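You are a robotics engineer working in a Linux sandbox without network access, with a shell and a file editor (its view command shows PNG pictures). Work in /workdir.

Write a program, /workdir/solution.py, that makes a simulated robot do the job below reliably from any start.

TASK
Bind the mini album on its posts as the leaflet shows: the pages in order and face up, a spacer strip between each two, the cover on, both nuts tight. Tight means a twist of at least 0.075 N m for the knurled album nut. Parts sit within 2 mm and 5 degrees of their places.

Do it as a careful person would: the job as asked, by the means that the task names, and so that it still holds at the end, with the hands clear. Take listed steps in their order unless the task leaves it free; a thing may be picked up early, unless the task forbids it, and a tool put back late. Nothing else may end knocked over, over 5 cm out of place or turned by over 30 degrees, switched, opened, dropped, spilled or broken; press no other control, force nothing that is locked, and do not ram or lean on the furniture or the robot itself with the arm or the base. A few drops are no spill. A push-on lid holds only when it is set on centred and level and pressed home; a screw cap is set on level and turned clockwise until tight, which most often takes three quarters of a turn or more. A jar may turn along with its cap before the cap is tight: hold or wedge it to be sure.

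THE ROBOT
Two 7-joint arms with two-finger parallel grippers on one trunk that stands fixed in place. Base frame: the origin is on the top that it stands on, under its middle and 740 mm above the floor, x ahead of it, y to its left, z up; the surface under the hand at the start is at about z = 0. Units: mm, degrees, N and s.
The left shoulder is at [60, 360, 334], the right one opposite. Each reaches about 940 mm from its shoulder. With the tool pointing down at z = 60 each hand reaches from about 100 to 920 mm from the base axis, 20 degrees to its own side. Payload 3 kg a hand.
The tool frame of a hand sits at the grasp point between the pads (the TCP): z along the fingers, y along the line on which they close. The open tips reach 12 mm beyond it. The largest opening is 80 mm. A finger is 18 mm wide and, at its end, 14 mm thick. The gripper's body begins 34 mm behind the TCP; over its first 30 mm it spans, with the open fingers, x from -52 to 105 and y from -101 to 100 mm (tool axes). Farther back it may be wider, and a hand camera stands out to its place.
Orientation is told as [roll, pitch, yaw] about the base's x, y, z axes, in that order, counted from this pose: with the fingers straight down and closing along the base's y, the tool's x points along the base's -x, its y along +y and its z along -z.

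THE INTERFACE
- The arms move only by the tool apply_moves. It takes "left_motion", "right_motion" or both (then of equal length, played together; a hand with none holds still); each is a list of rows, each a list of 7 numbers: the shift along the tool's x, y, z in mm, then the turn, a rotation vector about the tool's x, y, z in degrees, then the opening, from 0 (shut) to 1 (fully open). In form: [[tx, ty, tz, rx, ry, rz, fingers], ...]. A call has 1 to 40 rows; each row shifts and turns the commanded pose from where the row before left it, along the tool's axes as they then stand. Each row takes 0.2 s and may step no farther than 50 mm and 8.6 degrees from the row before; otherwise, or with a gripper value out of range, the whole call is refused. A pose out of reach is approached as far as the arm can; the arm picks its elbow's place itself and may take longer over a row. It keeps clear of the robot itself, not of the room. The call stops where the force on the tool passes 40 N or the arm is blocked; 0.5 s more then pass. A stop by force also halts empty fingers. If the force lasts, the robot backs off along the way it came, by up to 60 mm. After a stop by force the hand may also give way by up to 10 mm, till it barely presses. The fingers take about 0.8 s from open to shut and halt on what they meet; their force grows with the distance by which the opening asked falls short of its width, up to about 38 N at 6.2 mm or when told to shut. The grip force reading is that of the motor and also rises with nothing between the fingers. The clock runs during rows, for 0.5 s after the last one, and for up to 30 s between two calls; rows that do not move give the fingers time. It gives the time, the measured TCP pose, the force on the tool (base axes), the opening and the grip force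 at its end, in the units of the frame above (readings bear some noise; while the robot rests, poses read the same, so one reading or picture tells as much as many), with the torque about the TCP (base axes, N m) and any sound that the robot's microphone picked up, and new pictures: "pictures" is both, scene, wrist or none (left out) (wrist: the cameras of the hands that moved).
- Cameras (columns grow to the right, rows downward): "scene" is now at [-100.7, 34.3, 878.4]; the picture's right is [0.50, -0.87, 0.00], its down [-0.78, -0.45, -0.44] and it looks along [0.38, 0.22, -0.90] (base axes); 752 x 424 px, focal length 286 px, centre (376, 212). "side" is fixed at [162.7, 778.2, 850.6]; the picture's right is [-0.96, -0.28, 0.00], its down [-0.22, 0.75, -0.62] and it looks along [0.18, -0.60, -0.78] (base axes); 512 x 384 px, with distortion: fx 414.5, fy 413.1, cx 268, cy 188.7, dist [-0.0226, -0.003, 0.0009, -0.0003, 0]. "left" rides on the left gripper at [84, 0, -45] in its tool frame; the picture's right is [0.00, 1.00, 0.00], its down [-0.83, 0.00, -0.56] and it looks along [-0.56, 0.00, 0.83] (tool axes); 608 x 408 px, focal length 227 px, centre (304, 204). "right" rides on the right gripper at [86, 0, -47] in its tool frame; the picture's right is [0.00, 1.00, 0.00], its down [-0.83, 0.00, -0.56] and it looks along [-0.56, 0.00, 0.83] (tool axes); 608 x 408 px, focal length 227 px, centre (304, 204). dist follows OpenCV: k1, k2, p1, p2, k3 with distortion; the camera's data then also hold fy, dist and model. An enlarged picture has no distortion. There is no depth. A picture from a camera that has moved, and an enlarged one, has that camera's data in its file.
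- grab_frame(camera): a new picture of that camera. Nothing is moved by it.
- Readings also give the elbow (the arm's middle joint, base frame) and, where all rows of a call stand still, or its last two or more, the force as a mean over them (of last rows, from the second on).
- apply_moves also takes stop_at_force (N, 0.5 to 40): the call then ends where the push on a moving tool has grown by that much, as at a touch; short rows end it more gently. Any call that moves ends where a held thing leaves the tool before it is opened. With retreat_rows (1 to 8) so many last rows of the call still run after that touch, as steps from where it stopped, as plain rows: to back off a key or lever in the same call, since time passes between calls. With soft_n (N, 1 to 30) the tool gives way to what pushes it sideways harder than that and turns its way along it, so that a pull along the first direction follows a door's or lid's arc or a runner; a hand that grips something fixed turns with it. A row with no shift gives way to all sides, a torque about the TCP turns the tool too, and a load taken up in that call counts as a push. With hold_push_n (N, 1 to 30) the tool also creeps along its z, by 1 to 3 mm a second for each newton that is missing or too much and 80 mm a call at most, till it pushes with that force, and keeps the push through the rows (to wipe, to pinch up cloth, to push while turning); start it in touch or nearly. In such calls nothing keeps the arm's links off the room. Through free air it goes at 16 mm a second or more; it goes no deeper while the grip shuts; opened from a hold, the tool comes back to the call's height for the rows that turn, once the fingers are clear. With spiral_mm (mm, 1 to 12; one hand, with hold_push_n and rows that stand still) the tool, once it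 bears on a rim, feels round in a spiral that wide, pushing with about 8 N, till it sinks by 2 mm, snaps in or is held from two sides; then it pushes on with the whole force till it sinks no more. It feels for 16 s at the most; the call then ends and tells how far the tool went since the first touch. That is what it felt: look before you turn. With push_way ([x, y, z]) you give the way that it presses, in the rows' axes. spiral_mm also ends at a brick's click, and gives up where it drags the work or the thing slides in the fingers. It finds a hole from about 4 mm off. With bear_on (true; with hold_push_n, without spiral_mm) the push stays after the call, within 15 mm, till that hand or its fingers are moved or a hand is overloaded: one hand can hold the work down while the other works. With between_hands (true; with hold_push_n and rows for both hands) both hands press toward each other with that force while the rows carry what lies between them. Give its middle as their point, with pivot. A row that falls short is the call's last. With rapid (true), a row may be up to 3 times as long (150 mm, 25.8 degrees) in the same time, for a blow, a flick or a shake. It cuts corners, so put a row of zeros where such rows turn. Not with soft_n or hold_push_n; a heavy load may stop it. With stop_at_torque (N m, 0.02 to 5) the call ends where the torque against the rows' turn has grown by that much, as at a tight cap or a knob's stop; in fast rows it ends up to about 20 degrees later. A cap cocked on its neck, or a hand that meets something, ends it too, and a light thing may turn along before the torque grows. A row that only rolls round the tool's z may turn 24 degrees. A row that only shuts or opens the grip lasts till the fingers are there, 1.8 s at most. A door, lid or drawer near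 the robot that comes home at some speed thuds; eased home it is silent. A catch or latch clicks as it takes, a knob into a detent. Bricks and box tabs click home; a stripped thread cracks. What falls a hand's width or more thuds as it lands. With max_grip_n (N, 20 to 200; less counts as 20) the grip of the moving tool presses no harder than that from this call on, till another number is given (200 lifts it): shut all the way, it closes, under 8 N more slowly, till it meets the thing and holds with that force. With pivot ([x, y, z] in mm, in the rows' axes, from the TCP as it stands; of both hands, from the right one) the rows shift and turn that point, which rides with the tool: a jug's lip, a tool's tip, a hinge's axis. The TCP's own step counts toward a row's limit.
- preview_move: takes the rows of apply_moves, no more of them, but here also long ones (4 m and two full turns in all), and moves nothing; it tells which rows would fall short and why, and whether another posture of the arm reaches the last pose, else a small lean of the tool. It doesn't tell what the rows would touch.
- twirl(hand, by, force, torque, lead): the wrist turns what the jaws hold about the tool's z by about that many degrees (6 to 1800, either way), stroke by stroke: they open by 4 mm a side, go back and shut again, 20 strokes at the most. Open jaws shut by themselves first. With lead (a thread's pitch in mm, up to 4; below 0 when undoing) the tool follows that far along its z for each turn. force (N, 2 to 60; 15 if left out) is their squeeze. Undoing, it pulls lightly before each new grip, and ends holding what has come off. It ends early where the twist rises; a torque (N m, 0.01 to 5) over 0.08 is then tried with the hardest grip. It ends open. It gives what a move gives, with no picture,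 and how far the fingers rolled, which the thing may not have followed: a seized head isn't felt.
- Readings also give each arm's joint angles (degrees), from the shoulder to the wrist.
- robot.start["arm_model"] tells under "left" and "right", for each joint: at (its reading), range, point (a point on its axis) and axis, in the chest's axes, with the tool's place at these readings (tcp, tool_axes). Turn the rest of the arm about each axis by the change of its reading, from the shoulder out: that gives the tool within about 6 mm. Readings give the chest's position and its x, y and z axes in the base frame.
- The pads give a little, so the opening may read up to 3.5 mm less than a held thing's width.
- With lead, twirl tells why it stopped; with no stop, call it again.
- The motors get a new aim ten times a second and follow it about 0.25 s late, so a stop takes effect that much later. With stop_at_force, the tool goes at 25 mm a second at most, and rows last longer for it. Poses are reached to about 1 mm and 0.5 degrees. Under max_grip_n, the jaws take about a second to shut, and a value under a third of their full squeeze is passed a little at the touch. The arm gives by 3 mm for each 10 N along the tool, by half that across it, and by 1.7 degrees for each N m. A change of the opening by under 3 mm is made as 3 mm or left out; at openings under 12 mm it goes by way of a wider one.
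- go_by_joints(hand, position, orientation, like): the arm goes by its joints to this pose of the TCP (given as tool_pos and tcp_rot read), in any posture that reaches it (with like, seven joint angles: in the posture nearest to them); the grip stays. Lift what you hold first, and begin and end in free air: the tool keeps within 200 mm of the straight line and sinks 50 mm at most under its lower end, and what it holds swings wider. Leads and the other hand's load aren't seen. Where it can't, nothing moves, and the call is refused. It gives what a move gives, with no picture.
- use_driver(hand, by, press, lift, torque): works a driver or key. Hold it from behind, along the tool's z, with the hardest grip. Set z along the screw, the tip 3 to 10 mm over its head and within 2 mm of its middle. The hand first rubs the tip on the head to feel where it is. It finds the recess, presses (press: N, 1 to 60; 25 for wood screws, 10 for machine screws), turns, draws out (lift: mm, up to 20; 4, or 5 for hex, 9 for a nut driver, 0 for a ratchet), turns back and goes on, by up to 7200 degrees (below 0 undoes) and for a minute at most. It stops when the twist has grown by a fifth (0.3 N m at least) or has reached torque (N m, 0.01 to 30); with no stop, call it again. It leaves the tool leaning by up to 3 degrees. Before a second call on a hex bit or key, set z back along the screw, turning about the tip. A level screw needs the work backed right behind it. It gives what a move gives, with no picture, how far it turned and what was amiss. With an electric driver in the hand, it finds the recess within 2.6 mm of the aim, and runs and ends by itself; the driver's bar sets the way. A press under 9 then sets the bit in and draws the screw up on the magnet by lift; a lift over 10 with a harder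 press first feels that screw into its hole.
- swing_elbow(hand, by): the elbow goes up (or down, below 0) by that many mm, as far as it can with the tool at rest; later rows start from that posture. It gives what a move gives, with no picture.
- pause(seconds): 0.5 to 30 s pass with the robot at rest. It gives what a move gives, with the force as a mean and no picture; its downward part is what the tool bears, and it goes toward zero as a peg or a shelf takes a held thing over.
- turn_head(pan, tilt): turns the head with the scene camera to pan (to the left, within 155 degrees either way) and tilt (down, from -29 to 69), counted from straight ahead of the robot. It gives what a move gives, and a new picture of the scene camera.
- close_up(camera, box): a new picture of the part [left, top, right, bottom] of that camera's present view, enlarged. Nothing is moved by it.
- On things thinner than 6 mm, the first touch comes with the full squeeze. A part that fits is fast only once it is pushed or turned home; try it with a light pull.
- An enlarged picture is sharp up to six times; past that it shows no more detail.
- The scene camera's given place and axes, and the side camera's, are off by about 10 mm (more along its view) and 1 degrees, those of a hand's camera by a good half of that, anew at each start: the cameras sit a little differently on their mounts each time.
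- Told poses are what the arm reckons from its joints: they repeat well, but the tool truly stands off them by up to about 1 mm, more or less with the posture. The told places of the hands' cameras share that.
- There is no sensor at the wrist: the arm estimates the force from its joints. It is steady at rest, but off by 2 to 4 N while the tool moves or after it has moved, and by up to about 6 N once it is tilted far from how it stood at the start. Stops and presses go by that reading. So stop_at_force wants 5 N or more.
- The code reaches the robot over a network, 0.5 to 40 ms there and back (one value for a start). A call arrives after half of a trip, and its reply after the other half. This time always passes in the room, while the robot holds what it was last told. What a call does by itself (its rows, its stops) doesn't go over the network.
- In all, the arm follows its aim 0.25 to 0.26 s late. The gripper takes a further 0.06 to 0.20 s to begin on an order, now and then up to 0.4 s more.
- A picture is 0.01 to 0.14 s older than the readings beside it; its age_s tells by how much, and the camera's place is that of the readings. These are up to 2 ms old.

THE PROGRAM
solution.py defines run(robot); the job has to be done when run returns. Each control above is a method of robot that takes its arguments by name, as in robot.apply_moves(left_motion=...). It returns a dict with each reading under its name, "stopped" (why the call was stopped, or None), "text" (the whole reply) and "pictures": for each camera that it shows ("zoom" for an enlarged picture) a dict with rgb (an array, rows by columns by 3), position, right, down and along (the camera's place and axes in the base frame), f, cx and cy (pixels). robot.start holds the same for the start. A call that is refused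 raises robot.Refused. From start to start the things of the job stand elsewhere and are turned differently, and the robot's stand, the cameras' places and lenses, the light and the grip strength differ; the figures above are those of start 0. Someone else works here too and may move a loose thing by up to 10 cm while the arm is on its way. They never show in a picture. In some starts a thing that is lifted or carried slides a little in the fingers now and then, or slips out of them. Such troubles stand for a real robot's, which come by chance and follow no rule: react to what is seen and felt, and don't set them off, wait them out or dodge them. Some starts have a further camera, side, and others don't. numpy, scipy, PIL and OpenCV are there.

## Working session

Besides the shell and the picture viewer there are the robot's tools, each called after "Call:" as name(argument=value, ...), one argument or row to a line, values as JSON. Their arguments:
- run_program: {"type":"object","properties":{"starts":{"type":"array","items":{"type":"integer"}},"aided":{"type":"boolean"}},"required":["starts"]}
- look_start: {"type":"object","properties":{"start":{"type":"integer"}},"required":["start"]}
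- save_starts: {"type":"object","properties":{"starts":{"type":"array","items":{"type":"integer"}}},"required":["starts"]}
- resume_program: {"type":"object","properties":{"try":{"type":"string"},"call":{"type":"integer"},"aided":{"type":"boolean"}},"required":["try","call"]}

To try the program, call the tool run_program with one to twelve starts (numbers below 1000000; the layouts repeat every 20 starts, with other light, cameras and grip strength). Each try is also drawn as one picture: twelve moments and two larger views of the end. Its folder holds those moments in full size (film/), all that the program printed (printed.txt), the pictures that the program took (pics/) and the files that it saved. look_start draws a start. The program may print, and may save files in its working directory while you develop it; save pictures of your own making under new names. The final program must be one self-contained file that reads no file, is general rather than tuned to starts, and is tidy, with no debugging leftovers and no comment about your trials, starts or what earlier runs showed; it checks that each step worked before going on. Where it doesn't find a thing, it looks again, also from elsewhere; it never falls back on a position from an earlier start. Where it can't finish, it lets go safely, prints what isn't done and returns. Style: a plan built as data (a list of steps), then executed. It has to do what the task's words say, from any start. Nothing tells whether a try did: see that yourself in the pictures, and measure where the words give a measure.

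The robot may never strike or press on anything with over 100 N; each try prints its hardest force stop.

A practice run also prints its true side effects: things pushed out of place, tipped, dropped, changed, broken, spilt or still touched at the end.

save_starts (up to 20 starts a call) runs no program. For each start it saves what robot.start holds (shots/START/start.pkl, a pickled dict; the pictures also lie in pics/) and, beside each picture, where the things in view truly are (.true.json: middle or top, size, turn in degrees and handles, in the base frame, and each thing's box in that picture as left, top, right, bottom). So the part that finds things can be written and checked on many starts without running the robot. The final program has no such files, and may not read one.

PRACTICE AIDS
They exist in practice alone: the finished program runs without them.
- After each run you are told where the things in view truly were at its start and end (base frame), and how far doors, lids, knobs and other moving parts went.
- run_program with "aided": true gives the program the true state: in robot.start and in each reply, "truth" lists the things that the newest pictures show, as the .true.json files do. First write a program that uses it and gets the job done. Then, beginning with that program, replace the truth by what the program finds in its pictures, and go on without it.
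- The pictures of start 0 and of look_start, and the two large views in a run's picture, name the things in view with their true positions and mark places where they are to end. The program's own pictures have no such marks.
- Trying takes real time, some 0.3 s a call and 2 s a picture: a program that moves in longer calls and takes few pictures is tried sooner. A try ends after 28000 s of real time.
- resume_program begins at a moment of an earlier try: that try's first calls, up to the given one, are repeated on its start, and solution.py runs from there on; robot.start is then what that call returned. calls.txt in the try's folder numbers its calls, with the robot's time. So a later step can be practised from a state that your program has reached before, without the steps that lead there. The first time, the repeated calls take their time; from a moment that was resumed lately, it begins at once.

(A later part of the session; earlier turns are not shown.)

View /workdir/runs/029_start15206/film.png

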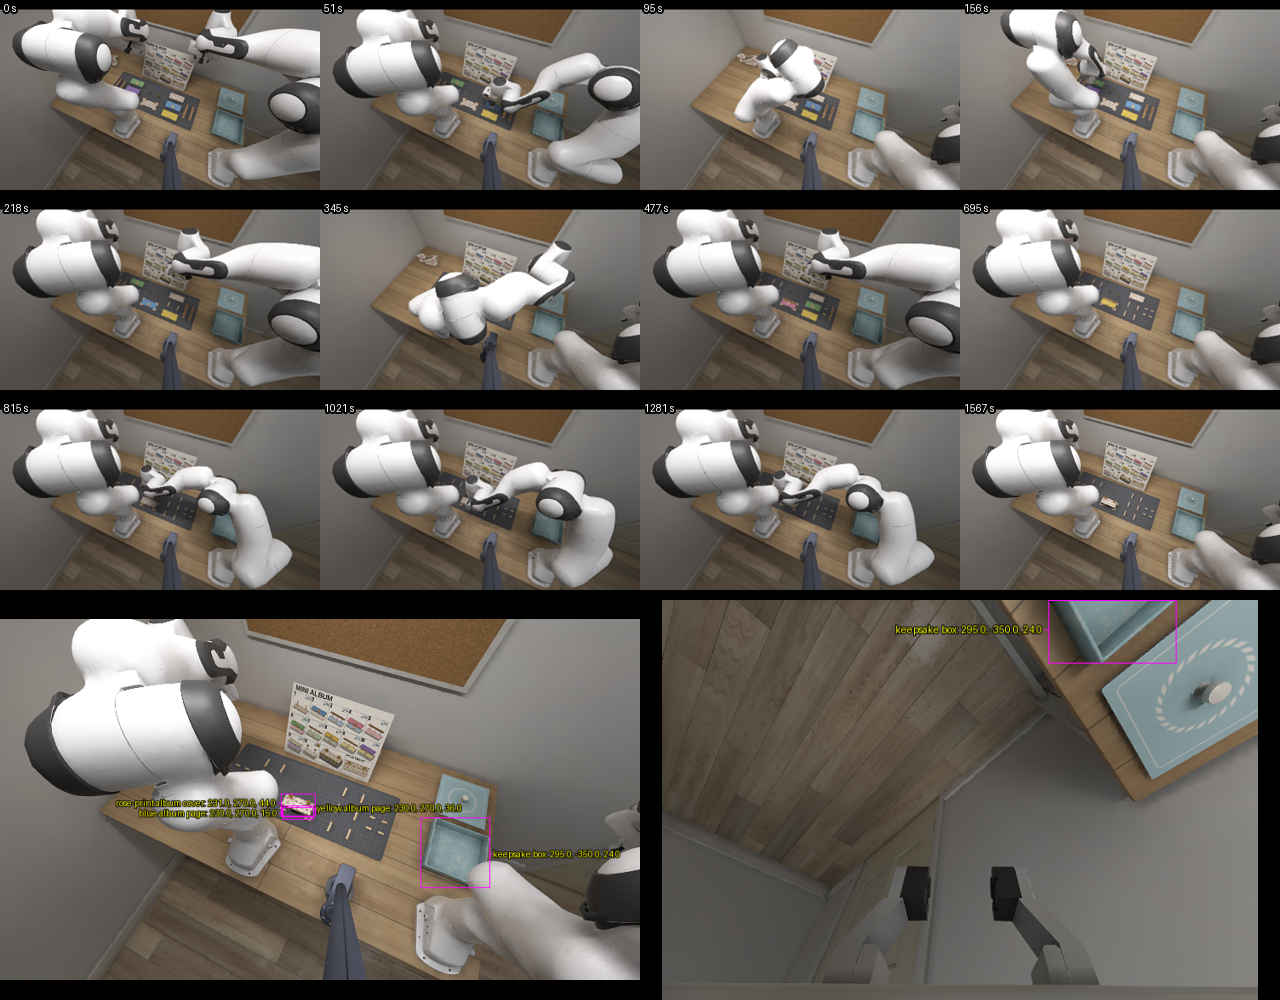

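```bash
cd /workdir && cat src/dbg.py; grep -n '#D$' src/p*.py | head -40; sed -n 832,960p solution.py
```

```text
import sys, pickle, time, builtins
np.set_printoptions(precision=2, suppress=True, linewidth=200)
_D = dict(log=None, truth=[], n=0, views=0, t0=time.time(), pv=None)
def debug_start(robot):
    _D['log'] = open('log.txt', 'w', buffering=1); _D['pv'] = open('pv.txt', 'w', buffering=1)
    _D['truth'] = robot.start.get('truth') or []
    if robot.start['time'] > 5:
        pics = dict(robot.start.get('pictures') or {})
        for side in ('left', 'right'):
            if side not in pics: pics[side] = robot.grab_frame(camera=side)['pictures'][side]
        robot.start['pictures'] = pics
    if robot.start['time'] > 5 and not RESUME:
        experiment(robot); return True
def debug(s):
    if _D['log']: _D['log'].write(s + '\n')
    elif _D.get('echo'): builtins.print(s)
def print(*a):
    s = ' '.join(map(str, a)); debug(s + f"   [{time.time() - _D['t0']:.0f}s]")
    if _D['pv']: _D['pv'].write(s + '\n')
    if not s.startswith('Step'): builtins.print(s)
def show(T): return f"[{T[0,3]:.1f} {T[1,3]:.1f} {T[2,3]:.1f}] h{heading(T):.1f} t{tilt(T):.1f}"
def debug_preview(arm, way, text):
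    if _D['pv']: _D['pv'].write(f"{arm.side} {len(way)} {show(way[-1])} {text}\n")
def debug_picture(arm, reply):
    if reply.get('truth') is not None: _D['truth'] = reply['truth']
    p = dict(next(iter(reply['pictures'].values())))
    p['rgb'] = cv2.imencode('.webp', np.ascontiguousarray(p['rgb']), [cv2.IMWRITE_WEBP_QUALITY, 100])[1]
    p.update(pose=arm.pose, width=arm.width, mount=arm.mount, side=arm.side, truth=reply.get('truth'), n=_D['views'])
    with open('views.pkl', 'ab') as f: pickle.dump(p, f)
    debug(f"    view {_D['views']} {arm.side} {show(arm.pose)} f{p['f']:.0f}"); _D['views'] += 1
def truth_of(name, pose):
    c = [t for t in _D['truth'] if name in t['name'] and 'centre' in t]
    if not c: return ''
    t = min(c, key=lambda t: np.linalg.norm(np.array(t['centre']) - pose[:3, 3]))
    return f"  TRUE {t['centre']} y{t['yaw']} t{t['tilt']} z{t.get('foot_top_z')}"
def debug_draw(tag, views, items):
    ims = []
    for view in views:
        im = np.clip(view.rgb, 0, 255).astype(np.uint8)[..., ::-1].copy()
        for outline, pose in items:
            l = np.vstack(visible_edges(view, outline, pose))[:, :3]
            for u in view.project(l): cv2.circle(im, tuple(np.round(u * 16).astype(int)), 10, (0, 255, 0), -1, cv2.LINE_AA, 4)
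        ims.append(cv2.resize(im[::-1, ::-1].copy(), (608, 408)))
    if ims: cv2.imwrite(f"d{_D['n']:03d}_{tag}.jpg", np.hstack(ims), [cv2.IMWRITE_JPEG_QUALITY, 88]); debug(f"    drawn d{_D['n']:03d}")
    _D['n'] += 1

RESUME = None
def debug_checkpoint(job, number):
    keys = ('board', 'album', 'order', 'stack', 'nuts_on', 'known', 'rests')
    if RESUME:
        if number < RESUME[1]: return True
        if number == RESUME[1]:
            d = pickle.loads(__import__('base64').b64decode(RESUME[2]))
            b = Board.__new__(Board); b.__dict__.update(d['board']); d['board'] = b
            for k in keys: setattr(job, k, d[k])
            for a in (job.left, job.right): a.mount, a.parked = d[a.side]
    if job.board is not None:
        d = {k: getattr(job, k) for k in keys}; d['board'] = dict(job.board.__dict__)
        for a in (job.left, job.right): d[a.side] = a.mount, a.parked
        d['time'] = max(job.left.reply['time'], job.right.reply['time'])
        pickle.dump(d, open(f'ck{number + 1:02d}.pkl', 'wb'))
    return False

QUICK = True
def experiment(robot):
    arm = Arm(robot, 'right'); arm.opening = arm.width
    def state(tag):
        r = robot.grab_frame(camera='right')
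        debug(f"{tag} " + str([(t['centre'], t['yaw']) for t in r['truth'] if 'nut' in t['name']]))
    state('start'); home = arm.pose
    for torque in (0.15, 0.2, 0.3, 0.4, 0.55, 0.8):
        r = robot.twirl(hand='right', by=90, force=15, torque=torque, lead=0.8); arm.note(r)
        debug(f"twirl {torque} {r['text'].split('head pan')[-1]!r} {show(arm.pose)} T {r['right_ft_torque']}")
        state('  after'); arm.opening = arm.width; arm.settle(home)

INJECT = True
_carry, _set_nut_on, _fetch = Job.carry, Job.set_nut_on, Job.fetch
def _rng(job):
    if 'rng' not in _D:
        _D['rng'] = np.random.default_rng(int(job.robot.start['pictures']['left']['rgb'][:50].sum())); _D['done'] = set()
    return _D['rng']
def carry(self, arm, way, pace=25):
    rng = _rng(self); key = (len(self.stack), len(self.nuts_on)); name = arm.load.name
    length = sum(np.linalg.norm(b[:3, 3] - a[:3, 3]) for a, b in zip([arm.pose] + way, way))
    if INJECT and key not in _D['done'] and length > 60 and np.abs(within(self.album, way[-1][:3, 3])[:2]).max() < 50:
        _D['done'].add(key)
        if name == 'nut' or rng.random() < (0.25 if len(self.stack) > 2 else 0):
            back = rng.uniform(28, 55) if name == 'nut' else rng.uniform(5, 70) if name == 'spacer' else rng.uniform(22, 45)
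            rows = arm.rows(way, pace); left = back
            while np.linalg.norm(rows[-1][:3]) < left and len(rows) > 1: left -= np.linalg.norm(rows.pop()[:3])
            k = max(0, 1 - left / max(1e-6, np.linalg.norm(rows[-1][:3])))
            rows[-1] = [v * k for v in rows[-1][:6]] + [(size_of(name)[0] + 12) / 80]
            for i in range(0, len(rows), 40): arm.note(self.robot.apply_moves(**{arm.side + '_motion': rows[i:i + 40]}))
            arm.opening = size_of(name)[0] + 12
            print(f'  INJECT drop {name} back {back:.0f} stack {self.stack_height}')
            self.lost(arm)
    return _carry(self, arm, way, pace)
def set_nut_on(self, side):
    rng = _rng(self)
    if INJECT and side == 1 and 'moved' not in _D:
        _D['moved'] = True; old = self.where('nut')
        self.fetch('nut', lambda load: [self.hand_on_nut(side, POST_HEIGHT, yaw) for yaw in (90, 135)])
        spots = [(21, -30), (21, 0), (28, -70), (-18, -76), (30, 40), (-58, 0), (-60, -20), (-5, 88), (-25, 0)]
        x, y = spots[rng.integers(len(spots))]; arm = self.right
        place = frame((*placed(self.album, (x, y, 0))[:2], self.floor + (55 if x == -25 else 32)))
        for yaw in ((0, 180) if abs(y) < 62 else (90, 45, 0)):
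            goal = place @ tool_frame((0, 0, NUT_GRIP + 4), (0, 0, yaw))
            way = self.route(arm, raised(goal, 50), load=arm.load)
            if way and not arm.follow([at_least(p, 96) for p in way], 25):
                arm.descend(goal); break
        print(f'  INJECT move nut {x} {y}', show(arm.pose))
        self.let_go(arm); self.known['nut'] = [old]
    return _set_nut_on(self, side)
Job.carry, Job.set_nut_on = carry, set_nut_on
src/p2_arm.py:29:        debug(f"  leaflet {name} {row} {column} {best:.2f} {score.max():.2f}")  #D
src/p2_arm.py:60:    debug(f"  mount {x[:6].round(2)} page {show(nudged(poses[0], x[6:]))} miss {np.abs(misses(x)).max((1, 2)).round(2)} doubt {doubt:.2f}")  #D
src/p2_arm.py:134:        debug_preview(self, way, text)  #D
src/p2_arm.py:144:                debug(f"    stopped {self.side} {show(self.pose)} w {self.width}: {stopped[:110]}")  #D
src/p2_arm.py:146:        if not near(self.pose, way[-1], 8, 8) and "hold_push_n" not in options: debug(f"    short {self.side} {show(self.pose)} of {show(way[-1])} {self.reply['text'].split('head pan')[-1]!r}")  #D
src/p2_arm.py:158:            debug(f"    go_by_joints {self.side} refused {sys.exc_info()[1]} from {show(self.pose)} {self.reply[self.side + '_joint angles']}")  #D
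src/p2_arm.py:160:        debug(f"    by joints {self.side} {show(self.pose)} {self.reply[self.side + '_joint angles']} {self.reply['stopped']}")  #D
src/p2_arm.py:216:        debug_picture(self, reply)  #D
src/p3_job.py:209:                    debug(f"  board {board.low} {board.high}")  #D
src/p3_job.py:268:                debug(f"  back {show(back)} posts {show(posts.pose)} s {posts.support:.2f}")  #D
src/p3_job.py:269:                debug_draw("album", views, [(posts_outline(0), posts.pose), (plate_outline(COVER, False), back)])  #D
src/p3_job.py:316:            debug(f"  seen {name}: " + " | ".join(show(pose) for pose in found))  #D
src/p3_job.py:396:                    debug(f"  choice {key} {arm.reply[arm.side + '_joint angles']}")  #D
src/p3_job.py:439:                debug(f"  no way down {arm.reply[arm.side + '_joint angles']}")  #D
src/p3_job.py:468:            debug(f"  pull {name} from {show(pose)} hand {show(arm.pose)} {arm.side}")  #D
src/p3_job.py:470:            debug(f"  pulled hand {show(arm.pose)} F {arm.reply[arm.side + '_force']}")  #D
src/p3_job.py:484:        debug(f"  look {name} {show(seen)}" + truth_of(name, seen))  #D
src/p3_job.py:502:        debug(f"  close {name} {show(pose)} s {share:.2f}" + truth_of(name, pose))  #D
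src/p3_job.py:503:        debug_draw("pick_" + name, [view, close], [(outlines_of(name)[0], pose)])  #D
src/p3_job.py:515:        debug(f"  grip overlap {overlap:.1f} width {arm.width} hand {show(arm.pose)}")  #D
src/p3_job.py:547:        debug(f"  LOST {name} at {show(last)} t {arm.reply['time']}")  #D
src/p3_job.py:562:                debug_draw("lost_" + name, [view], [] if pose is None else [(outlines_of(name)[0], pose)])  #D
src/p3_job.py:563:                debug("  fell to " + ("?" if pose is None else show(pose)) + truth_of(name, last))  #D
src/p3_job.py:587:        debug(f"  held {name} s {share:.2f} change {step_between(expected, pose).round(2)} at {show(pose)}" + truth_of(name, pose))  #D
src/p3_job.py:588:        debug_draw("held_" + name, views, [(outlines_of(name)[0], pose)])  #D
src/p3_job.py:676:        debug(f"  posts {show(posts.pose)} s {posts.support:.2f}" + truth_of("back", posts.pose))  #D
src/p3_job.py:725:                debug(f"  gap {gap} off {step_between(hand_at(gap), arm.pose).round(2)}")  #D
src/p3_job.py:729:            debug(f"  engaged {ends.round(1).tolist()} F {arm.reply['right_force']}")  #D
src/p3_job.py:737:            debug(f"  lowered gap {gap:.1f} F {arm.reply['right_force']}")  #D
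src/p3_job.py:741:            debug(f"  wiggled {show(arm.pose)} {arm.reply['text'].split('head pan')[-1]!r}")  #D
src/p3_job.py:753:        debug(f"  top {name} s {share:.2f} off {np.round([x, y, hang], 2)} tilt {tilt(pose):.1f}" + truth_of(name, pose))  #D
src/p3_job.py:754:        debug_draw("top_" + name, views, [(outline, pose), (posts_outline(self.stack_height + plate.thickness), self.album)])  #D
src/p3_job.py:800:        if QUICK: return  #D
src/p3_job.py:841:        debug(f"  nut down {show(arm.pose @ arm.load.pose)} post {self.nut_at(side, POST_HEIGHT)[:3, 3].round(1)}")  #D
src/p3_job.py:856:            debug(f"  twirl {show(arm.pose)} w {arm.width} {arm.reply['text'].split('head pan')[-1]!r} T {arm.reply['right_ft_torque']}")  #D
src/p3_job.py:880:            debug(f"  nut s {share:.2f} {x:.1f} {y:.1f} {z:.1f} tilt {tilt(pose):.1f} expected {expected:.1f} stack {self.stack_height}" + truth_of("nut", pose))  #D
src/p3_job.py:881:            debug_draw("nut", [view], [(nut_outline, pose)])  #D
src/p3_job.py:895:            if QUICK: rose, rolled, height = True, 0, self.stack_height  #D
src/p3_job.py:952:    if debug_start(robot): return  #D
src/p3_job.py:955:        if debug_checkpoint(job, number): continue  #D
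class Job:
    def __init__(self, robot):
        self.robot = robot
        self.left, self.right = Arm(robot, "left"), Arm(robot, "right")
        self.overview = None
        self.board = None
        self.album = None
        self.order = None
        self.stack = []
        self.nuts_on = []
        self.known = {name: [] for name in KINDS}
        self.rests = {}
        self.bad_grips = set()

    # ---- getting about

    @property
    def floor(self):
        return self.board.height if self.board else 0.0

    def album_top(self):
        """Points all over the top of the album: on the stack, its trinket, and the posts or their nuts."""
        if self.album is None:
            return np.zeros((0, 3))
        stack = grid(np.linspace(-1, 1, 10) * PAGE.half_width - PAGE.hole_x,
                     np.linspace(-1, 1, 20) * HALF_LENGTH, self.stack_height).reshape(-1, 3)
        stack[:, 2] += TRINKET_HEIGHT * np.all(np.abs(stack[:, :2] - (TRINKET_X, 0)) < TRINKET_RADIUS, 1)
        caps = [circle((0, side * HOLE_Y, self.stack_height + NUT_HEIGHT + 2), NUT_RADIUS, 12) if side in self.nuts_on
                else circle((0, side * HOLE_Y, POST_HEIGHT - 2), POST_RADIUS, 4) for side in (-1, 1)]
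        return placed(self.album, np.vstack([stack, np.vstack(caps)[:, :3]]))

    def clear(self, arm, way, load=None, over_album=True):
        """Whether the hand keeps off the leaflet, the board and the album, and a load from over the album."""
        if self.board is None:
            return True
        album = self.album_top()
        for start, end in zip(way, way[1:]):
            step = step_between(start, end)
            for share in np.linspace(0, 1, 7)[1:]:
                pose = nudged(start, np.r_[0, 0, 0, step[3:] * share])
                pose[:3, 3] += share * (end[:3, 3] - start[:3, 3])
                hand = placed(pose, HAND)
                leaflet = self.board.high[0] + 12 + 0.55 * hand[:, 2]
                if np.any(hand[:, 0] > leaflet) or hand[:, 2].min() < self.floor + 16 or body_meets(pose, album):
                    return False
                if load and not over_album and self.over_album(load.name, pose @ load.pose):
                    return False
        return True

    def over_album(self, name, pose, margin=8):
        low, high = extent(name)[[0, -1]]
        local = within(self.album, placed(pose, grid(np.linspace(low[0], high[0], 4), np.linspace(low[1], high[1], 6))))
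        return np.any((np.abs(local[..., 0] + PAGE.hole_x) < PAGE.half_width + margin)
                      & (np.abs(local[..., 1]) < HALF_LENGTH + margin))

    def route(self, arm, goal, before=(), after=(), load=None):
        """A way to the goal that the arm can go: up, across and down. None if there is none."""
        start = before[-1] if before else arm.pose
        height = self.floor + (66 if load else 80)
        up, over = at_least(start, height), at_least(goal, height)
        if not self.clear(arm, [over, goal, *after]):
            return None
        lane = self.board.middle[0] + 65 if self.board else 400
        ys = up[1, 3], over[1, 3]
        hubs = [[], [np.clip(360 * arm.outward, min(ys), max(ys))], ys]
        turn = wrapped(heading(over) - heading(up))
        turns = [turn] + [turn - np.copysign(360, turn)] * int(abs(turn) > 25)
        ways = [[up, *sweep([up, *(frame((lane, y, max(up[2, 3], over[2, 3]))) for y in hub), over], by), goal]
                for by in turns for hub in hubs]
        ways = [way for way in ways if self.clear(arm, way)]
        if load:
            ways.sort(key=lambda way: not self.clear(arm, way, load, over_album=False))
        for way in ways:
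            fine, possible = arm.preview([*before, *way, *after])
            if fine or not possible:
                return way if fine else None
        return None

    def travel(self, arm, goal):
        """Goes to the goal with an empty hand, if it can. Tells whether it got there."""
        self.make_room(arm)
        way = self.route(arm, goal)
        return way is not None and not arm.follow(way)

    def make_room(self, arm):
        """Parks the other arm, and sees to it that this one starts from a good posture."""
        self.park(self.right if arm is self.left else self.left)
        if arm is self.left and arm.twisted:
            self.park(arm)
        elif arm is self.right and (arm.twisted or arm.parked):
            self.get_ready(arm)

    def get_ready(self, arm):
        """Brings the hand to where the upper arm stands upright, and untwists the arm there."""
        ready = tool_frame((410, -110 * arm.outward, 280), (0, 0, -45 * arm.outward))
        if not arm.parked:
            way = self.route(arm, ready)
            if way is None or arm.follow(way):
                self.lift_clear(arm)
            if arm.twisted:
                arm.raise_elbow()
        if arm.parked or arm.twisted:
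            arm.go_by_joints(ready)

    def lift_clear(self, arm):
        """Lifts the hand high enough to go by its joints, aslant where it can't rise straight."""
        for ahead in (0, 40, 40, 40):
            if arm.pose[2, 3] > self.floor + 150:
                return
            arm.follow([frame((ahead, 0, 0)) @ at_least(arm.pose, self.floor + 170)], 15, stop_at_force=10)
        if arm.pose[2, 3] < self.floor + 150:
            raise Unfinished(f"the {arm.side} hand can't rise from the board")

    def park(self, arm):
        if arm.parked:
            return
        if arm.twisted or arm.pose[2, 3] < 330:
            self.get_ready(arm)
        goal = tool_frame((330, 620 * arm.outward, 300), (0, 0, 45 * arm.outward))
        if not arm.go_by_joints(goal):
            way = self.route(arm, goal)
            if way is None or arm.follow(way):
                raise Unfinished(f"the {arm.side} arm finds no way out of the work area")
        arm.parked = True

    # ---- preparing

    def withdraw_hands(self):
        for arm in (self.left, self.right):
```

```bash
cd /workdir && awk '{d=$2-p; p=$2; printf "%s %s %s %.1f\n",$1,$2,$4,d}' runs/029_start15206/calls.txt | grep -E 'twirl|go_by_joints|swing' | head -80
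```

```text
3 4.4 go_by_joints 1.7
52 83.3 go_by_joints 4.8
67 103.7 swing_elbow 1.4
68 106.0 go_by_joints 2.3
69 109.5 go_by_joints 3.5
76 122.1 go_by_joints 3.0
90 140.0 swing_elbow 1.1
91 144.4 go_by_joints 4.4
92 148.1 go_by_joints 3.7
103 165.1 go_by_joints 2.3
104 168.6 go_by_joints 3.5
167 221.4 go_by_joints 3.4
195 255.6 swing_elbow 1.3
196 260.3 go_by_joints 4.7
197 263.8 go_by_joints 3.5
249 309.1 go_by_joints 3.3
277 347.0 swing_elbow 2.2
278 352.2 go_by_joints 5.2
279 355.8 go_by_joints 3.6
280 359.3 go_by_joints 3.5
368 435.6 go_by_joints 3.3
396 465.7 swing_elbow 1.2
397 470.3 go_by_joints 4.6
398 473.9 go_by_joints 3.6
399 477.4 go_by_joints 3.5
536 598.2 go_by_joints 3.3
565 633.5 swing_elbow 1.4
566 638.0 go_by_joints 4.5
567 641.5 go_by_joints 3.5
620 694.5 go_by_joints 3.3
666 726.1 swing_elbow 1.5
667 731.0 go_by_joints 4.9
668 734.5 go_by_joints 3.5
669 738.1 go_by_joints 3.6
795 866.9 twirl 27.0
799 917.7 twirl 49.0
803 969.1 twirl 49.6
808 1006.0 twirl 34.4
812 1020.7 twirl 11.5
852 1102.9 twirl 54.5
861 1170.8 twirl 62.3
862 1217.9 twirl 47.1
866 1280.9 twirl 60.9
867 1283.6 twirl 2.7
876 1350.9 twirl 60.1
877 1353.6 twirl 2.7
880 1358.3 twirl 2.7
884 1402.9 twirl 41.2
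888 1464.6 twirl 59.6
889 1509.3 twirl 44.7
898 1540.3 twirl 24.9
906 1559.9 twirl 11.5
912 1567.4 go_by_joints 3.1
```

```bash
cd /workdir && cp dev/final_027.py solution.py && cat >> solution.py <<'EOF'


import sys as _sys
_run = run
class _Logged:
    def __init__(self, robot):
        self._r, self._n, self._f = robot, 0, open('log.txt', 'w', buffering=1)
    def __getattr__(self, name):
        thing = getattr(self._r, name)
        if name in ('start', 'Refused'): return thing
        def call(**kw):
            self._n += 1
            r = thing(**kw)
            if name in ('preview_move', 'grab_frame', 'close_up', 'pause'): return r
            f, chain = _sys._getframe(1), []
            while f and len(chain) < 7: chain.append(f.f_code.co_name); f = f.f_back
            side = kw.get('hand') or ('left' if 'left_motion' in kw else 'right')
            opts = {k: v for k, v in kw.items() if not k.endswith('_motion') and k != 'like'}
            self._f.write(f"{self._n} {r['time']} {name} {side} {'<'.join(chain)} {opts} pos {r[side + '_tool_pos']} rot {r[side + '_tcp_rot']} F {r[side + '_force']} J {r[side + '_joint angles']} E {r[side + '_elbow']} STOP {r['stopped']}\n")
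            if r['stopped'] and ('40' in r['stopped'] or 'block' in r['stopped']):
                self._f.write('    TEXT ' + repr(r['text']) + '\n')
            return r
        return call
def run(robot):
    _run(_Logged(robot))
EOF
python3 -c "import solution" && cp solution.py dev/exp_030.py
```

```text
(no output)
```

Call:
run_program(
  starts=[15206],
)

```text
start 15206: the program ran to its end; ended at 1471 s after 916 calls; force stops 0; side effects: none; picture: runs/030_start15206/film.png
truly, at the start (base frame, mm): blue album page middle [290.0, 80.0, 18.0], turned -90.0 degrees; spacer strip middle [285.0, 565.0, 16.0], turned 0.0 degrees; pink album page middle [205.0, 460.0, 18.0], turned -90.0 degrees; spacer strip middle [285.0, -25.0, 16.0], turned 0.0 degrees; green album page middle [375.0, 460.0, 18.0], turned -90.0 degrees; spacer strip middle [285.0, 615.0, 16.0], turned 0.0 degrees; yellow album page middle [205.0, 80.0, 18.0], turned -90.0 degrees; spacer strip middle [285.0, -75.0, 16.0], turned 0.0 degrees; purple album page middle [290.0, 460.0, 16.0], turned -90.0 degrees; rose-print album cover middle [375.0, 80.0, 16.0], turned -90.0 degrees; knurled album nut middle [330.0, 310.0, 12.0], turned -90.0 degrees; knurled album nut middle [330.0, 230.0, 12.0], turned -90.0 degrees; mini album leaflet middle [564.0, 252.0, 133.0], turned -92.0 degrees; grey craft board middle [300.0, 270.0, 7.0], turned -90.0 degrees; album back with posts middle [230.0, 270.0, 30.0], turned -90.0 degrees
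truly, at the end (base frame, mm): blue album page middle [230.0, 271.0, 15.0], turned -89.0 degrees; spacer strip middle [248.0, 271.0, 16.0], turned 91.0 degrees; pink album page middle [230.0, 271.0, 22.0], turned -89.0 degrees; spacer strip middle [248.0, 271.0, 23.0], turned 91.0 degrees; green album page middle [230.0, 271.0, 29.0], turned -89.0 degrees; spacer strip middle [249.0, 271.0, 37.0], turned 90.0 degrees; yellow album page middle [230.0, 271.0, 36.0], turned -90.0 degrees; spacer strip middle [248.0, 271.0, 30.0], turned 90.0 degrees; purple album page middle [230.0, 271.0, 41.0], turned -89.0 degrees; rose-print album cover middle [230.0, 271.0, 44.0], turned -89.0 degrees; knurled album nut middle [249.0, 231.0, 53.0], turned -134.0 degrees; knurled album nut middle [248.0, 311.0, 53.0], turned -65.0 degrees; keepsake box middle [295.0, -350.0, 24.0], turned -90.0 degrees; napkin middle [499.0, 885.0, 25.0], its own corners [[529.0, 977.0, 2.0], [477.0, 919.0, 10.0], [518.0, 768.0, 0.0], [569.0, 794.0, 48.0]], 18% lying open
Step 1: draw the hands back
Step 2: find the board and the parts
Step 3: read the leaflet
The leaflet's order: blue, pink, green, yellow, purple
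Step 4: calibrate the right camera
Step 5: calibrate the left camera
Step 6: find the posts
Step 7: put on page 1
Step 8: put on spacer 1
Step 9: put on page 2
Step 10: put on spacer 2
Step 11: put on page 3
Step 12: put on spacer 3
Step 13: put on page 4
Step 14: put on spacer 4
Step 15: put on page 5
Step 16: put on the cover
Step 17: screw the first nut tight
Step 18: screw the second nut tight
Step 19: make sure the first nut is still tight
Step 20: clear the hands
The album is bound.
```

```bash
cd /workdir && cp dev/final_027.py solution.py && grep -v 'STOP None' runs/030_start15206/log.txt | sed -E 's/ J \[[^]]*\] E \[[^]]*\]//' | cut -c1-330 | head -70; diff <(cut -d' ' -f1,4 runs/029_start15206/calls.txt) <(cut -d' ' -f1,4 runs/030_start15206/calls.txt) | head -10
```

```text
151 198.2 apply_moves right follow<descend<thread<try_to_bind<<lambda><persist<bind {'stop_at_force': 7} pos [230.0, 254.6, 55.3] rot [0.1, -0.3, 90.3] F [0.3, -0.4, 1.2] STOP stopped in row 3 (right hand): the force on the tool changed by as much as was asked; the commanded pose now lies on the row's line, as far along as the t
190 240.8 apply_moves left follow<descend<lower<put_down<fetch<try_to_bind<<lambda> {'stop_at_force': 6} pos [290.8, 83.4, 23.2] rot [0.1, -0.4, 91.3] F [-0.6, 1.9, 0.0] STOP stopped in row 6 (left hand): the force on the tool changed by as much as was asked; the commanded pose now lies on the row's line, as far along as the too
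230 284.5 apply_moves right follow<descend<thread<try_to_bind<<lambda><persist<bind {'stop_at_force': 7} pos [249.0, 271.9, 30.3] rot [0.1, 0.0, 90.2] F [-0.1, -1.6, 1.6] STOP stopped in row 13 (right hand): the force on the tool changed by as much as was asked; the commanded pose now lies on the row's line, as far along as the 
291 340.7 apply_moves left follow<descend<lower<put_down<fetch<try_to_bind<<lambda> {'stop_at_force': 6} pos [290.3, 81.2, 23.6] rot [-0.2, 30.0, 90.0] F [-0.7, 0.6, 2.4] STOP stopped in row 6 (left hand): the force on the tool changed by as much as was asked; the commanded pose now lies on the row's line, as far along as the to
331 386.9 apply_moves right follow<descend<thread<try_to_bind<<lambda><persist<bind {'stop_at_force': 7} pos [229.9, 255.4, 30.1] rot [-0.5, -0.2, 89.8] F [0.8, -1.0, 0.5] STOP stopped in row 11 (right hand): the force on the tool changed by as much as was asked; the commanded pose now lies on the row's line, as far along as the
372 427.1 apply_moves right follow<descend<thread<try_to_bind<<lambda><persist<bind {'stop_at_force': 7} pos [249.4, 272.0, 56.2] rot [0.0, -0.2, 90.2] F [0.8, -0.6, 0.0] STOP stopped in row 4 (right hand): the force on the tool changed by as much as was asked; the commanded pose now lies on the row's line, as far along as the t
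374 432.4 apply_moves right follow<descend<thread<try_to_bind<<lambda><persist<bind {'stop_at_force': 7} pos [249.6, 271.7, 54.6] rot [0.1, 0.0, 90.3] F [0.6, -1.0, -0.4] STOP stopped in row 3 (right hand): the force on the tool changed by as much as was asked; the commanded pose now lies on the row's line, as far along as the t
376 437.6 apply_moves right follow<descend<thread<try_to_bind<<lambda><persist<bind {'stop_at_force': 7} pos [249.3, 271.7, 38.0] rot [0.1, -0.7, 90.0] F [-0.5, -1.4, 1.3] STOP stopped in row 3 (right hand): the force on the tool changed by as much as was asked; the commanded pose now lies on the row's line, as far along as the 
413 472.6 apply_moves left follow<descend<lower<put_down<fetch<try_to_bind<<lambda> {'stop_at_force': 6} pos [289.7, 81.8, 22.8] rot [-0.7, 0.3, 90.0] F [-1.6, 0.4, 4.2] STOP stopped in row 6 (left hand): the force on the tool changed by as much as was asked; the commanded pose now lies on the row's line, as far along as the too
453 517.8 apply_moves right follow<descend<thread<try_to_bind<<lambda><persist<bind {'stop_at_force': 7} pos [229.7, 257.2, 37.4] rot [0.1, 0.3, 89.9] F [0.2, -1.2, -0.7] STOP stopped in row 9 (right hand): the force on the tool changed by as much as was asked; the commanded pose now lies on the row's line, as far along as the t
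500 553.8 apply_moves right follow<descend<thread<try_to_bind<<lambda><persist<bind {'stop_at_force': 7} pos [247.9, 271.6, 44.6] rot [0.6, 0.0, 90.1] F [-0.3, -0.5, 1.5] STOP stopped in row 8 (right hand): the force on the tool changed by as much as was asked; the commanded pose now lies on the row's line, as far along as the t
584 634.5 apply_moves left follow<descend<lower<put_down<fetch<try_to_bind<<lambda> {'stop_at_force': 6} pos [290.2, 84.1, 21.7] rot [-0.4, 0.1, 91.4] F [-1.3, 0.3, 0.6] STOP stopped in row 7 (left hand): the force on the tool changed by as much as was asked; the commanded pose now lies on the row's line, as far along as the too
624 681.1 apply_moves right follow<descend<thread<try_to_bind<<lambda><persist<bind {'stop_at_force': 7} pos [248.5, 272.0, 56.3] rot [-0.4, -0.1, 90.1] F [0.6, -1.0, 0.1] STOP stopped in row 4 (right hand): the force on the tool changed by as much as was asked; the commanded pose now lies on the row's line, as far along as the 
626 686.3 apply_moves right follow<descend<thread<try_to_bind<<lambda><persist<bind {'stop_at_force': 7} pos [249.4, 271.9, 56.2] rot [-0.3, -0.1, 90.3] F [0.8, -0.8, -0.1] STOP stopped in row 3 (right hand): the force on the tool changed by as much as was asked; the commanded pose now lies on the row's line, as far along as the
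628 691.6 apply_moves right follow<descend<thread<try_to_bind<<lambda><persist<bind {'stop_at_force': 7} pos [249.1, 271.7, 52.0] rot [-0.2, 0.1, 90.1] F [1.0, -1.3, 2.5] STOP stopped in row 3 (right hand): the force on the tool changed by as much as was asked; the commanded pose now lies on the row's line, as far along as the t
667 727.2 apply_moves left follow<descend<lower<put_down<fetch<try_to_bind<<lambda> {'stop_at_force': 6} pos [289.2, 81.1, 22.9] rot [-0.3, 0.4, 90.3] F [-0.8, 1.0, 0.8] STOP stopped in row 7 (left hand): the force on the tool changed by as much as was asked; the commanded pose now lies on the row's line, as far along as the too
711 778.2 apply_moves right follow<descend<thread<try_to_bind<<lambda><persist<bind {'stop_at_force': 7} pos [230.2, 257.0, 55.7] rot [0.1, 0.3, 89.8] F [0.3, -1.7, 0.1] STOP stopped in row 4 (right hand): the force on the tool changed by as much as was asked; the commanded pose now lies on the row's line, as far along as the to
803 852.2 apply_moves right follow<descend<set_nut_on<<lambda><persist<screw_on<run {'stop_at_force': 6} pos [248.6, 231.1, 68.6] rot [-0.2, 0.1, 90.1] F [0.3, -0.7, 0.8] STOP stopped in row 2 (right hand): the force on the tool changed by as much as was asked; the commanded pose now lies on the row's line, as far along as the t
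823 1026.9 twirl right twirl<turn_tight<<lambda><persist<screw_on<run<run {'hand': 'right', 'by': 720.0, 'force': 15, 'torque': 0.15, 'lead': 0.8} pos [248.2, 230.6, 63.9] rot [-0.1, -0.2, 147.8] F [1.0, -0.2, 0.0] STOP the twist at the wrist rose to the torque asked for
828 1042.4 twirl right twirl<turn_tight<<lambda><persist<screw_on<run<run {'hand': 'right', 'by': 360.0, 'force': 15, 'torque': 0.15, 'lead': 0.8} pos [248.7, 231.0, 63.4] rot [0.0, 0.1, 85.0] F [0.7, -0.6, -0.2] STOP the twist at the wrist rose to the torque asked for
869 1072.5 apply_moves right follow<descend<set_nut_on<<lambda><persist<screw_on<run {'stop_at_force': 6} pos [248.7, 310.8, 69.1] rot [0.1, -0.1, 160.2] F [0.5, -0.9, 1.9] STOP stopped in row 2 (right hand): the force on the tool changed by as much as was asked; the commanded pose now lies on the row's line, as far along as the
882 1239.1 twirl right twirl<turn_tight<<lambda><persist<screw_on<run<run {'hand': 'right', 'by': 720.0, 'force': 15, 'torque': 0.15, 'lead': 0.8} pos [248.9, 311.4, 65.7] rot [-0.1, 0.1, 160.2] F [-0.7, -0.5, -0.1] STOP the arm has no room for the strokes
896 1422.8 twirl right twirl<turn_tight<<lambda><persist<screw_on<run<run {'hand': 'right', 'by': 720.0, 'force': 15, 'torque': 0.15, 'lead': 0.8} pos [247.6, 311.7, 63.2] rot [0.0, -0.3, 158.1] F [1.3, -1.7, 0.4] STOP the twist at the wrist rose to the torque asked for
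901 1443.5 twirl right twirl<turn_tight<<lambda><persist<screw_on<run<run {'hand': 'right', 'by': 360.0, 'force': 15, 'torque': 0.15, 'lead': 0.8} pos [250.1, 311.5, 63.4] rot [0.0, 0.4, -173.0] F [-0.3, -0.2, -0.9] STOP the twist at the wrist rose to the torque asked for
910 1464.4 twirl right twirl<turn_tight<retighten<run<run<<module><_run_code {'hand': 'right', 'by': 360.0, 'force': 15, 'torque': 0.15, 'lead': 0.8} pos [249.1, 231.8, 61.9] rot [0.0, 0.2, 85.4] F [0.8, -0.9, -0.8] STOP the twist at the wrist rose to the torque asked for
69,84c69,84
< 69 go_by_joints
< 70 preview_move
< 71 apply_moves
< 72 pause
< 73 close_up
< 74 preview_move
< 75 apply_moves
< 76 go_by_joints
< 77 preview_move
```

```bash
cd /workdir && paste runs/029_start15206/calls.txt runs/030_start15206/calls.txt | awk '{d1=$2-p1; p1=$2; d2=$6-p2; p2=$6; if ($4!=$8 || (d1-d2)>0.6 || (d2-d1)>0.6) printf "%s %s %s %.1f | %s %s %.1f\n",$1,$2,$4,d1,$6,$8,d2}' | head -40; awk '{d=$2-p; p=$2; printf "%s %s %s %.1f\n",$1,$2,$4,d}' runs/029_start15206/calls.txt | sed -n 785,912p | grep -v preview
```

```text
8 15.4 preview_move 8.2 | 12.9 preview_move 5.7
42 52.2 preview_move 1.5 | 49.6 preview_move 0.7
46 60.4 preview_move 1.4 | 57.1 preview_move 0.7
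50 74.0 preview_move 9.3 | 71.4 preview_move 9.9
57 87.5 preview_move 0.6 | 85.5 preview_move 1.3
68 106.0 go_by_joints 2.3 | 106.3 go_by_joints 4.2
69 109.5 go_by_joints 3.5 | 106.4 preview_move 0.1
70 109.6 preview_move 0.1 | 108.8 apply_moves 2.4
71 112.0 apply_moves 2.4 | 109.8 pause 1.0
72 113.1 pause 1.1 | 109.9 close_up 0.1
73 113.1 close_up 0.0 | 111.1 preview_move 1.2
74 114.5 preview_move 1.4 | 115.6 apply_moves 4.5
75 119.1 apply_moves 4.6 | 118.0 go_by_joints 2.4
76 122.1 go_by_joints 3.0 | 118.1 preview_move 0.1
77 122.2 preview_move 0.1 | 120.2 apply_moves 2.1
78 124.3 apply_moves 2.1 | 121.3 pause 1.1
79 125.4 pause 1.1 | 121.3 close_up 0.0
80 125.4 close_up 0.0 | 122.4 preview_move 1.1
81 126.0 preview_move 0.6 | 125.7 apply_moves 3.3
82 130.1 apply_moves 4.1 | 126.8 pause 1.1
83 131.1 pause 1.0 | 126.8 close_up 0.0
84 131.1 close_up 0.0 | 128.1 preview_move 1.3
85 132.3 preview_move 1.2 | 128.1 preview_move 0.0
88 132.4 preview_move 0.0 | 134.7 apply_moves 6.6
89 138.9 apply_moves 6.5 | 135.7 swing_elbow 1.0
90 140.0 swing_elbow 1.1 | 140.0 go_by_joints 4.3
91 144.4 go_by_joints 4.4 | 143.5 go_by_joints 3.5
92 148.1 go_by_joints 3.7 | 143.6 preview_move 0.1
93 148.2 preview_move 0.1 | 145.9 apply_moves 2.3
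94 150.5 apply_moves 2.3 | 146.9 pause 1.0
95 151.5 pause 1.0 | 147.0 close_up 0.1
96 151.6 close_up 0.1 | 147.9 preview_move 0.9
97 152.8 preview_move 1.2 | 151.3 apply_moves 3.4
98 156.2 apply_moves 3.4 | 152.3 pause 1.0
99 157.2 pause 1.0 | 152.3 close_up 0.0
100 157.2 close_up 0.0 | 153.2 preview_move 0.9
101 158.6 preview_move 1.4 | 157.5 apply_moves 4.3
102 162.8 apply_moves 4.2 | 159.8 go_by_joints 2.3
103 165.1 go_by_joints 2.3 | 163.4 go_by_joints 3.6
104 168.6 go_by_joints 3.5 | 163.4 preview_move 0.0
785 832.0 pause 1.0
786 832.0 close_up 0.0
787 834.4 apply_moves 2.4
788 835.1 apply_moves 0.7
789 835.8 apply_moves 0.7
790 836.6 apply_moves 0.8
791 837.3 apply_moves 0.7
792 838.0 apply_moves 0.7
793 838.8 apply_moves 0.8
794 839.9 apply_moves 1.1
795 866.9 twirl 27.0
796 867.9 pause 1.0
797 867.9 close_up 0.0
798 868.7 apply_moves 0.8
799 917.7 twirl 49.0
800 918.7 pause 1.0
801 918.8 close_up 0.1
802 919.5 apply_moves 0.7
803 969.1 twirl 49.6
804 970.1 pause 1.0
805 970.1 close_up 0.0
806 970.9 apply_moves 0.8
807 971.6 apply_moves 0.7
808 1006.0 twirl 34.4
809 1007.0 pause 1.0
810 1007.0 close_up 0.0
811 1009.2 apply_moves 2.2
812 1020.7 twirl 11.5
813 1021.8 pause 1.1
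814 1021.8 close_up 0.0
815 1022.8 apply_moves 1.0
820 1025.9 apply_moves 2.9
821 1026.9 pause 1.0
822 1027.0 close_up 0.1
824 1028.1 apply_moves 1.0
825 1029.1 pause 1.0
826 1029.1 close_up 0.0
827 1029.9 apply_moves 0.8
828 1031.5 apply_moves 1.6
829 1032.4 apply_moves 0.9
830 1033.5 apply_moves 1.1
842 1038.2 apply_moves 4.2
843 1039.2 pause 1.0
844 1039.2 close_up 0.0
845 1041.9 apply_moves 2.7
846 1042.6 apply_moves 0.7
847 1043.7 pause 1.1
848 1043.7 close_up 0.0
849 1046.5 apply_moves 2.8
850 1047.2 apply_moves 0.7
851 1048.4 apply_moves 1.2
852 1102.9 twirl 54.5
853 1104.0 pause 1.1
854 1104.0 close_up 0.0
855 1104.8 apply_moves 0.8
856 1105.5 apply_moves 0.7
857 1106.2 apply_moves 0.7
858 1107.0 apply_moves 0.8
859 1107.7 apply_moves 0.7
860 1108.5 apply_moves 0.8
861 1170.8 twirl 62.3
862 1217.9 twirl 47.1
863 1219.0 pause 1.1
864 1219.0 close_up 0.0
865 1220.0 apply_moves 1.0
866 1280.9 twirl 60.9
867 1283.6 twirl 2.7
868 1284.7 apply_moves 1.1
869 1286.2 apply_moves 1.5
870 1287.0 apply_moves 0.8
871 1287.7 apply_moves 0.7
872 1288.6 apply_moves 0.9
873 1289.3 apply_moves 0.7
874 1290.0 apply_moves 0.7
875 1290.8 apply_moves 0.8
876 1350.9 twirl 60.1
877 1353.6 twirl 2.7
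878 1354.9 apply_moves 1.3
879 1355.6 apply_moves 0.7
880 1358.3 twirl 2.7
881 1359.2 apply_moves 0.9
882 1360.9 apply_moves 1.7
883 1361.7 apply_moves 0.8
884 1402.9 twirl 41.2
885 1404.0 pause 1.1
886 1404.0 close_up 0.0
887 1405.0 apply_moves 1.0
888 1464.6 twirl 59.6
889 1509.3 twirl 44.7
890 1510.3 pause 1.0
891 1510.3 close_up 0.0
892 1511.7 apply_moves 1.4
893 1512.5 apply_moves 0.8
894 1513.2 apply_moves 0.7
895 1513.9 apply_moves 0.7
896 1514.7 apply_moves 0.8
897 1515.4 apply_moves 0.7
898 1540.3 twirl 24.9
899 1541.3 pause 1.0
900 1541.3 close_up 0.0
901 1542.8 apply_moves 1.5
904 1546.7 apply_moves 3.8
905 1548.4 apply_moves 1.7
906 1559.9 twirl 11.5
907 1560.9 pause 1.0
908 1561.0 close_up 0.1
909 1561.9 apply_moves 0.9
911 1564.3 apply_moves 2.3
912 1567.4 go_by_joints 3.1
```

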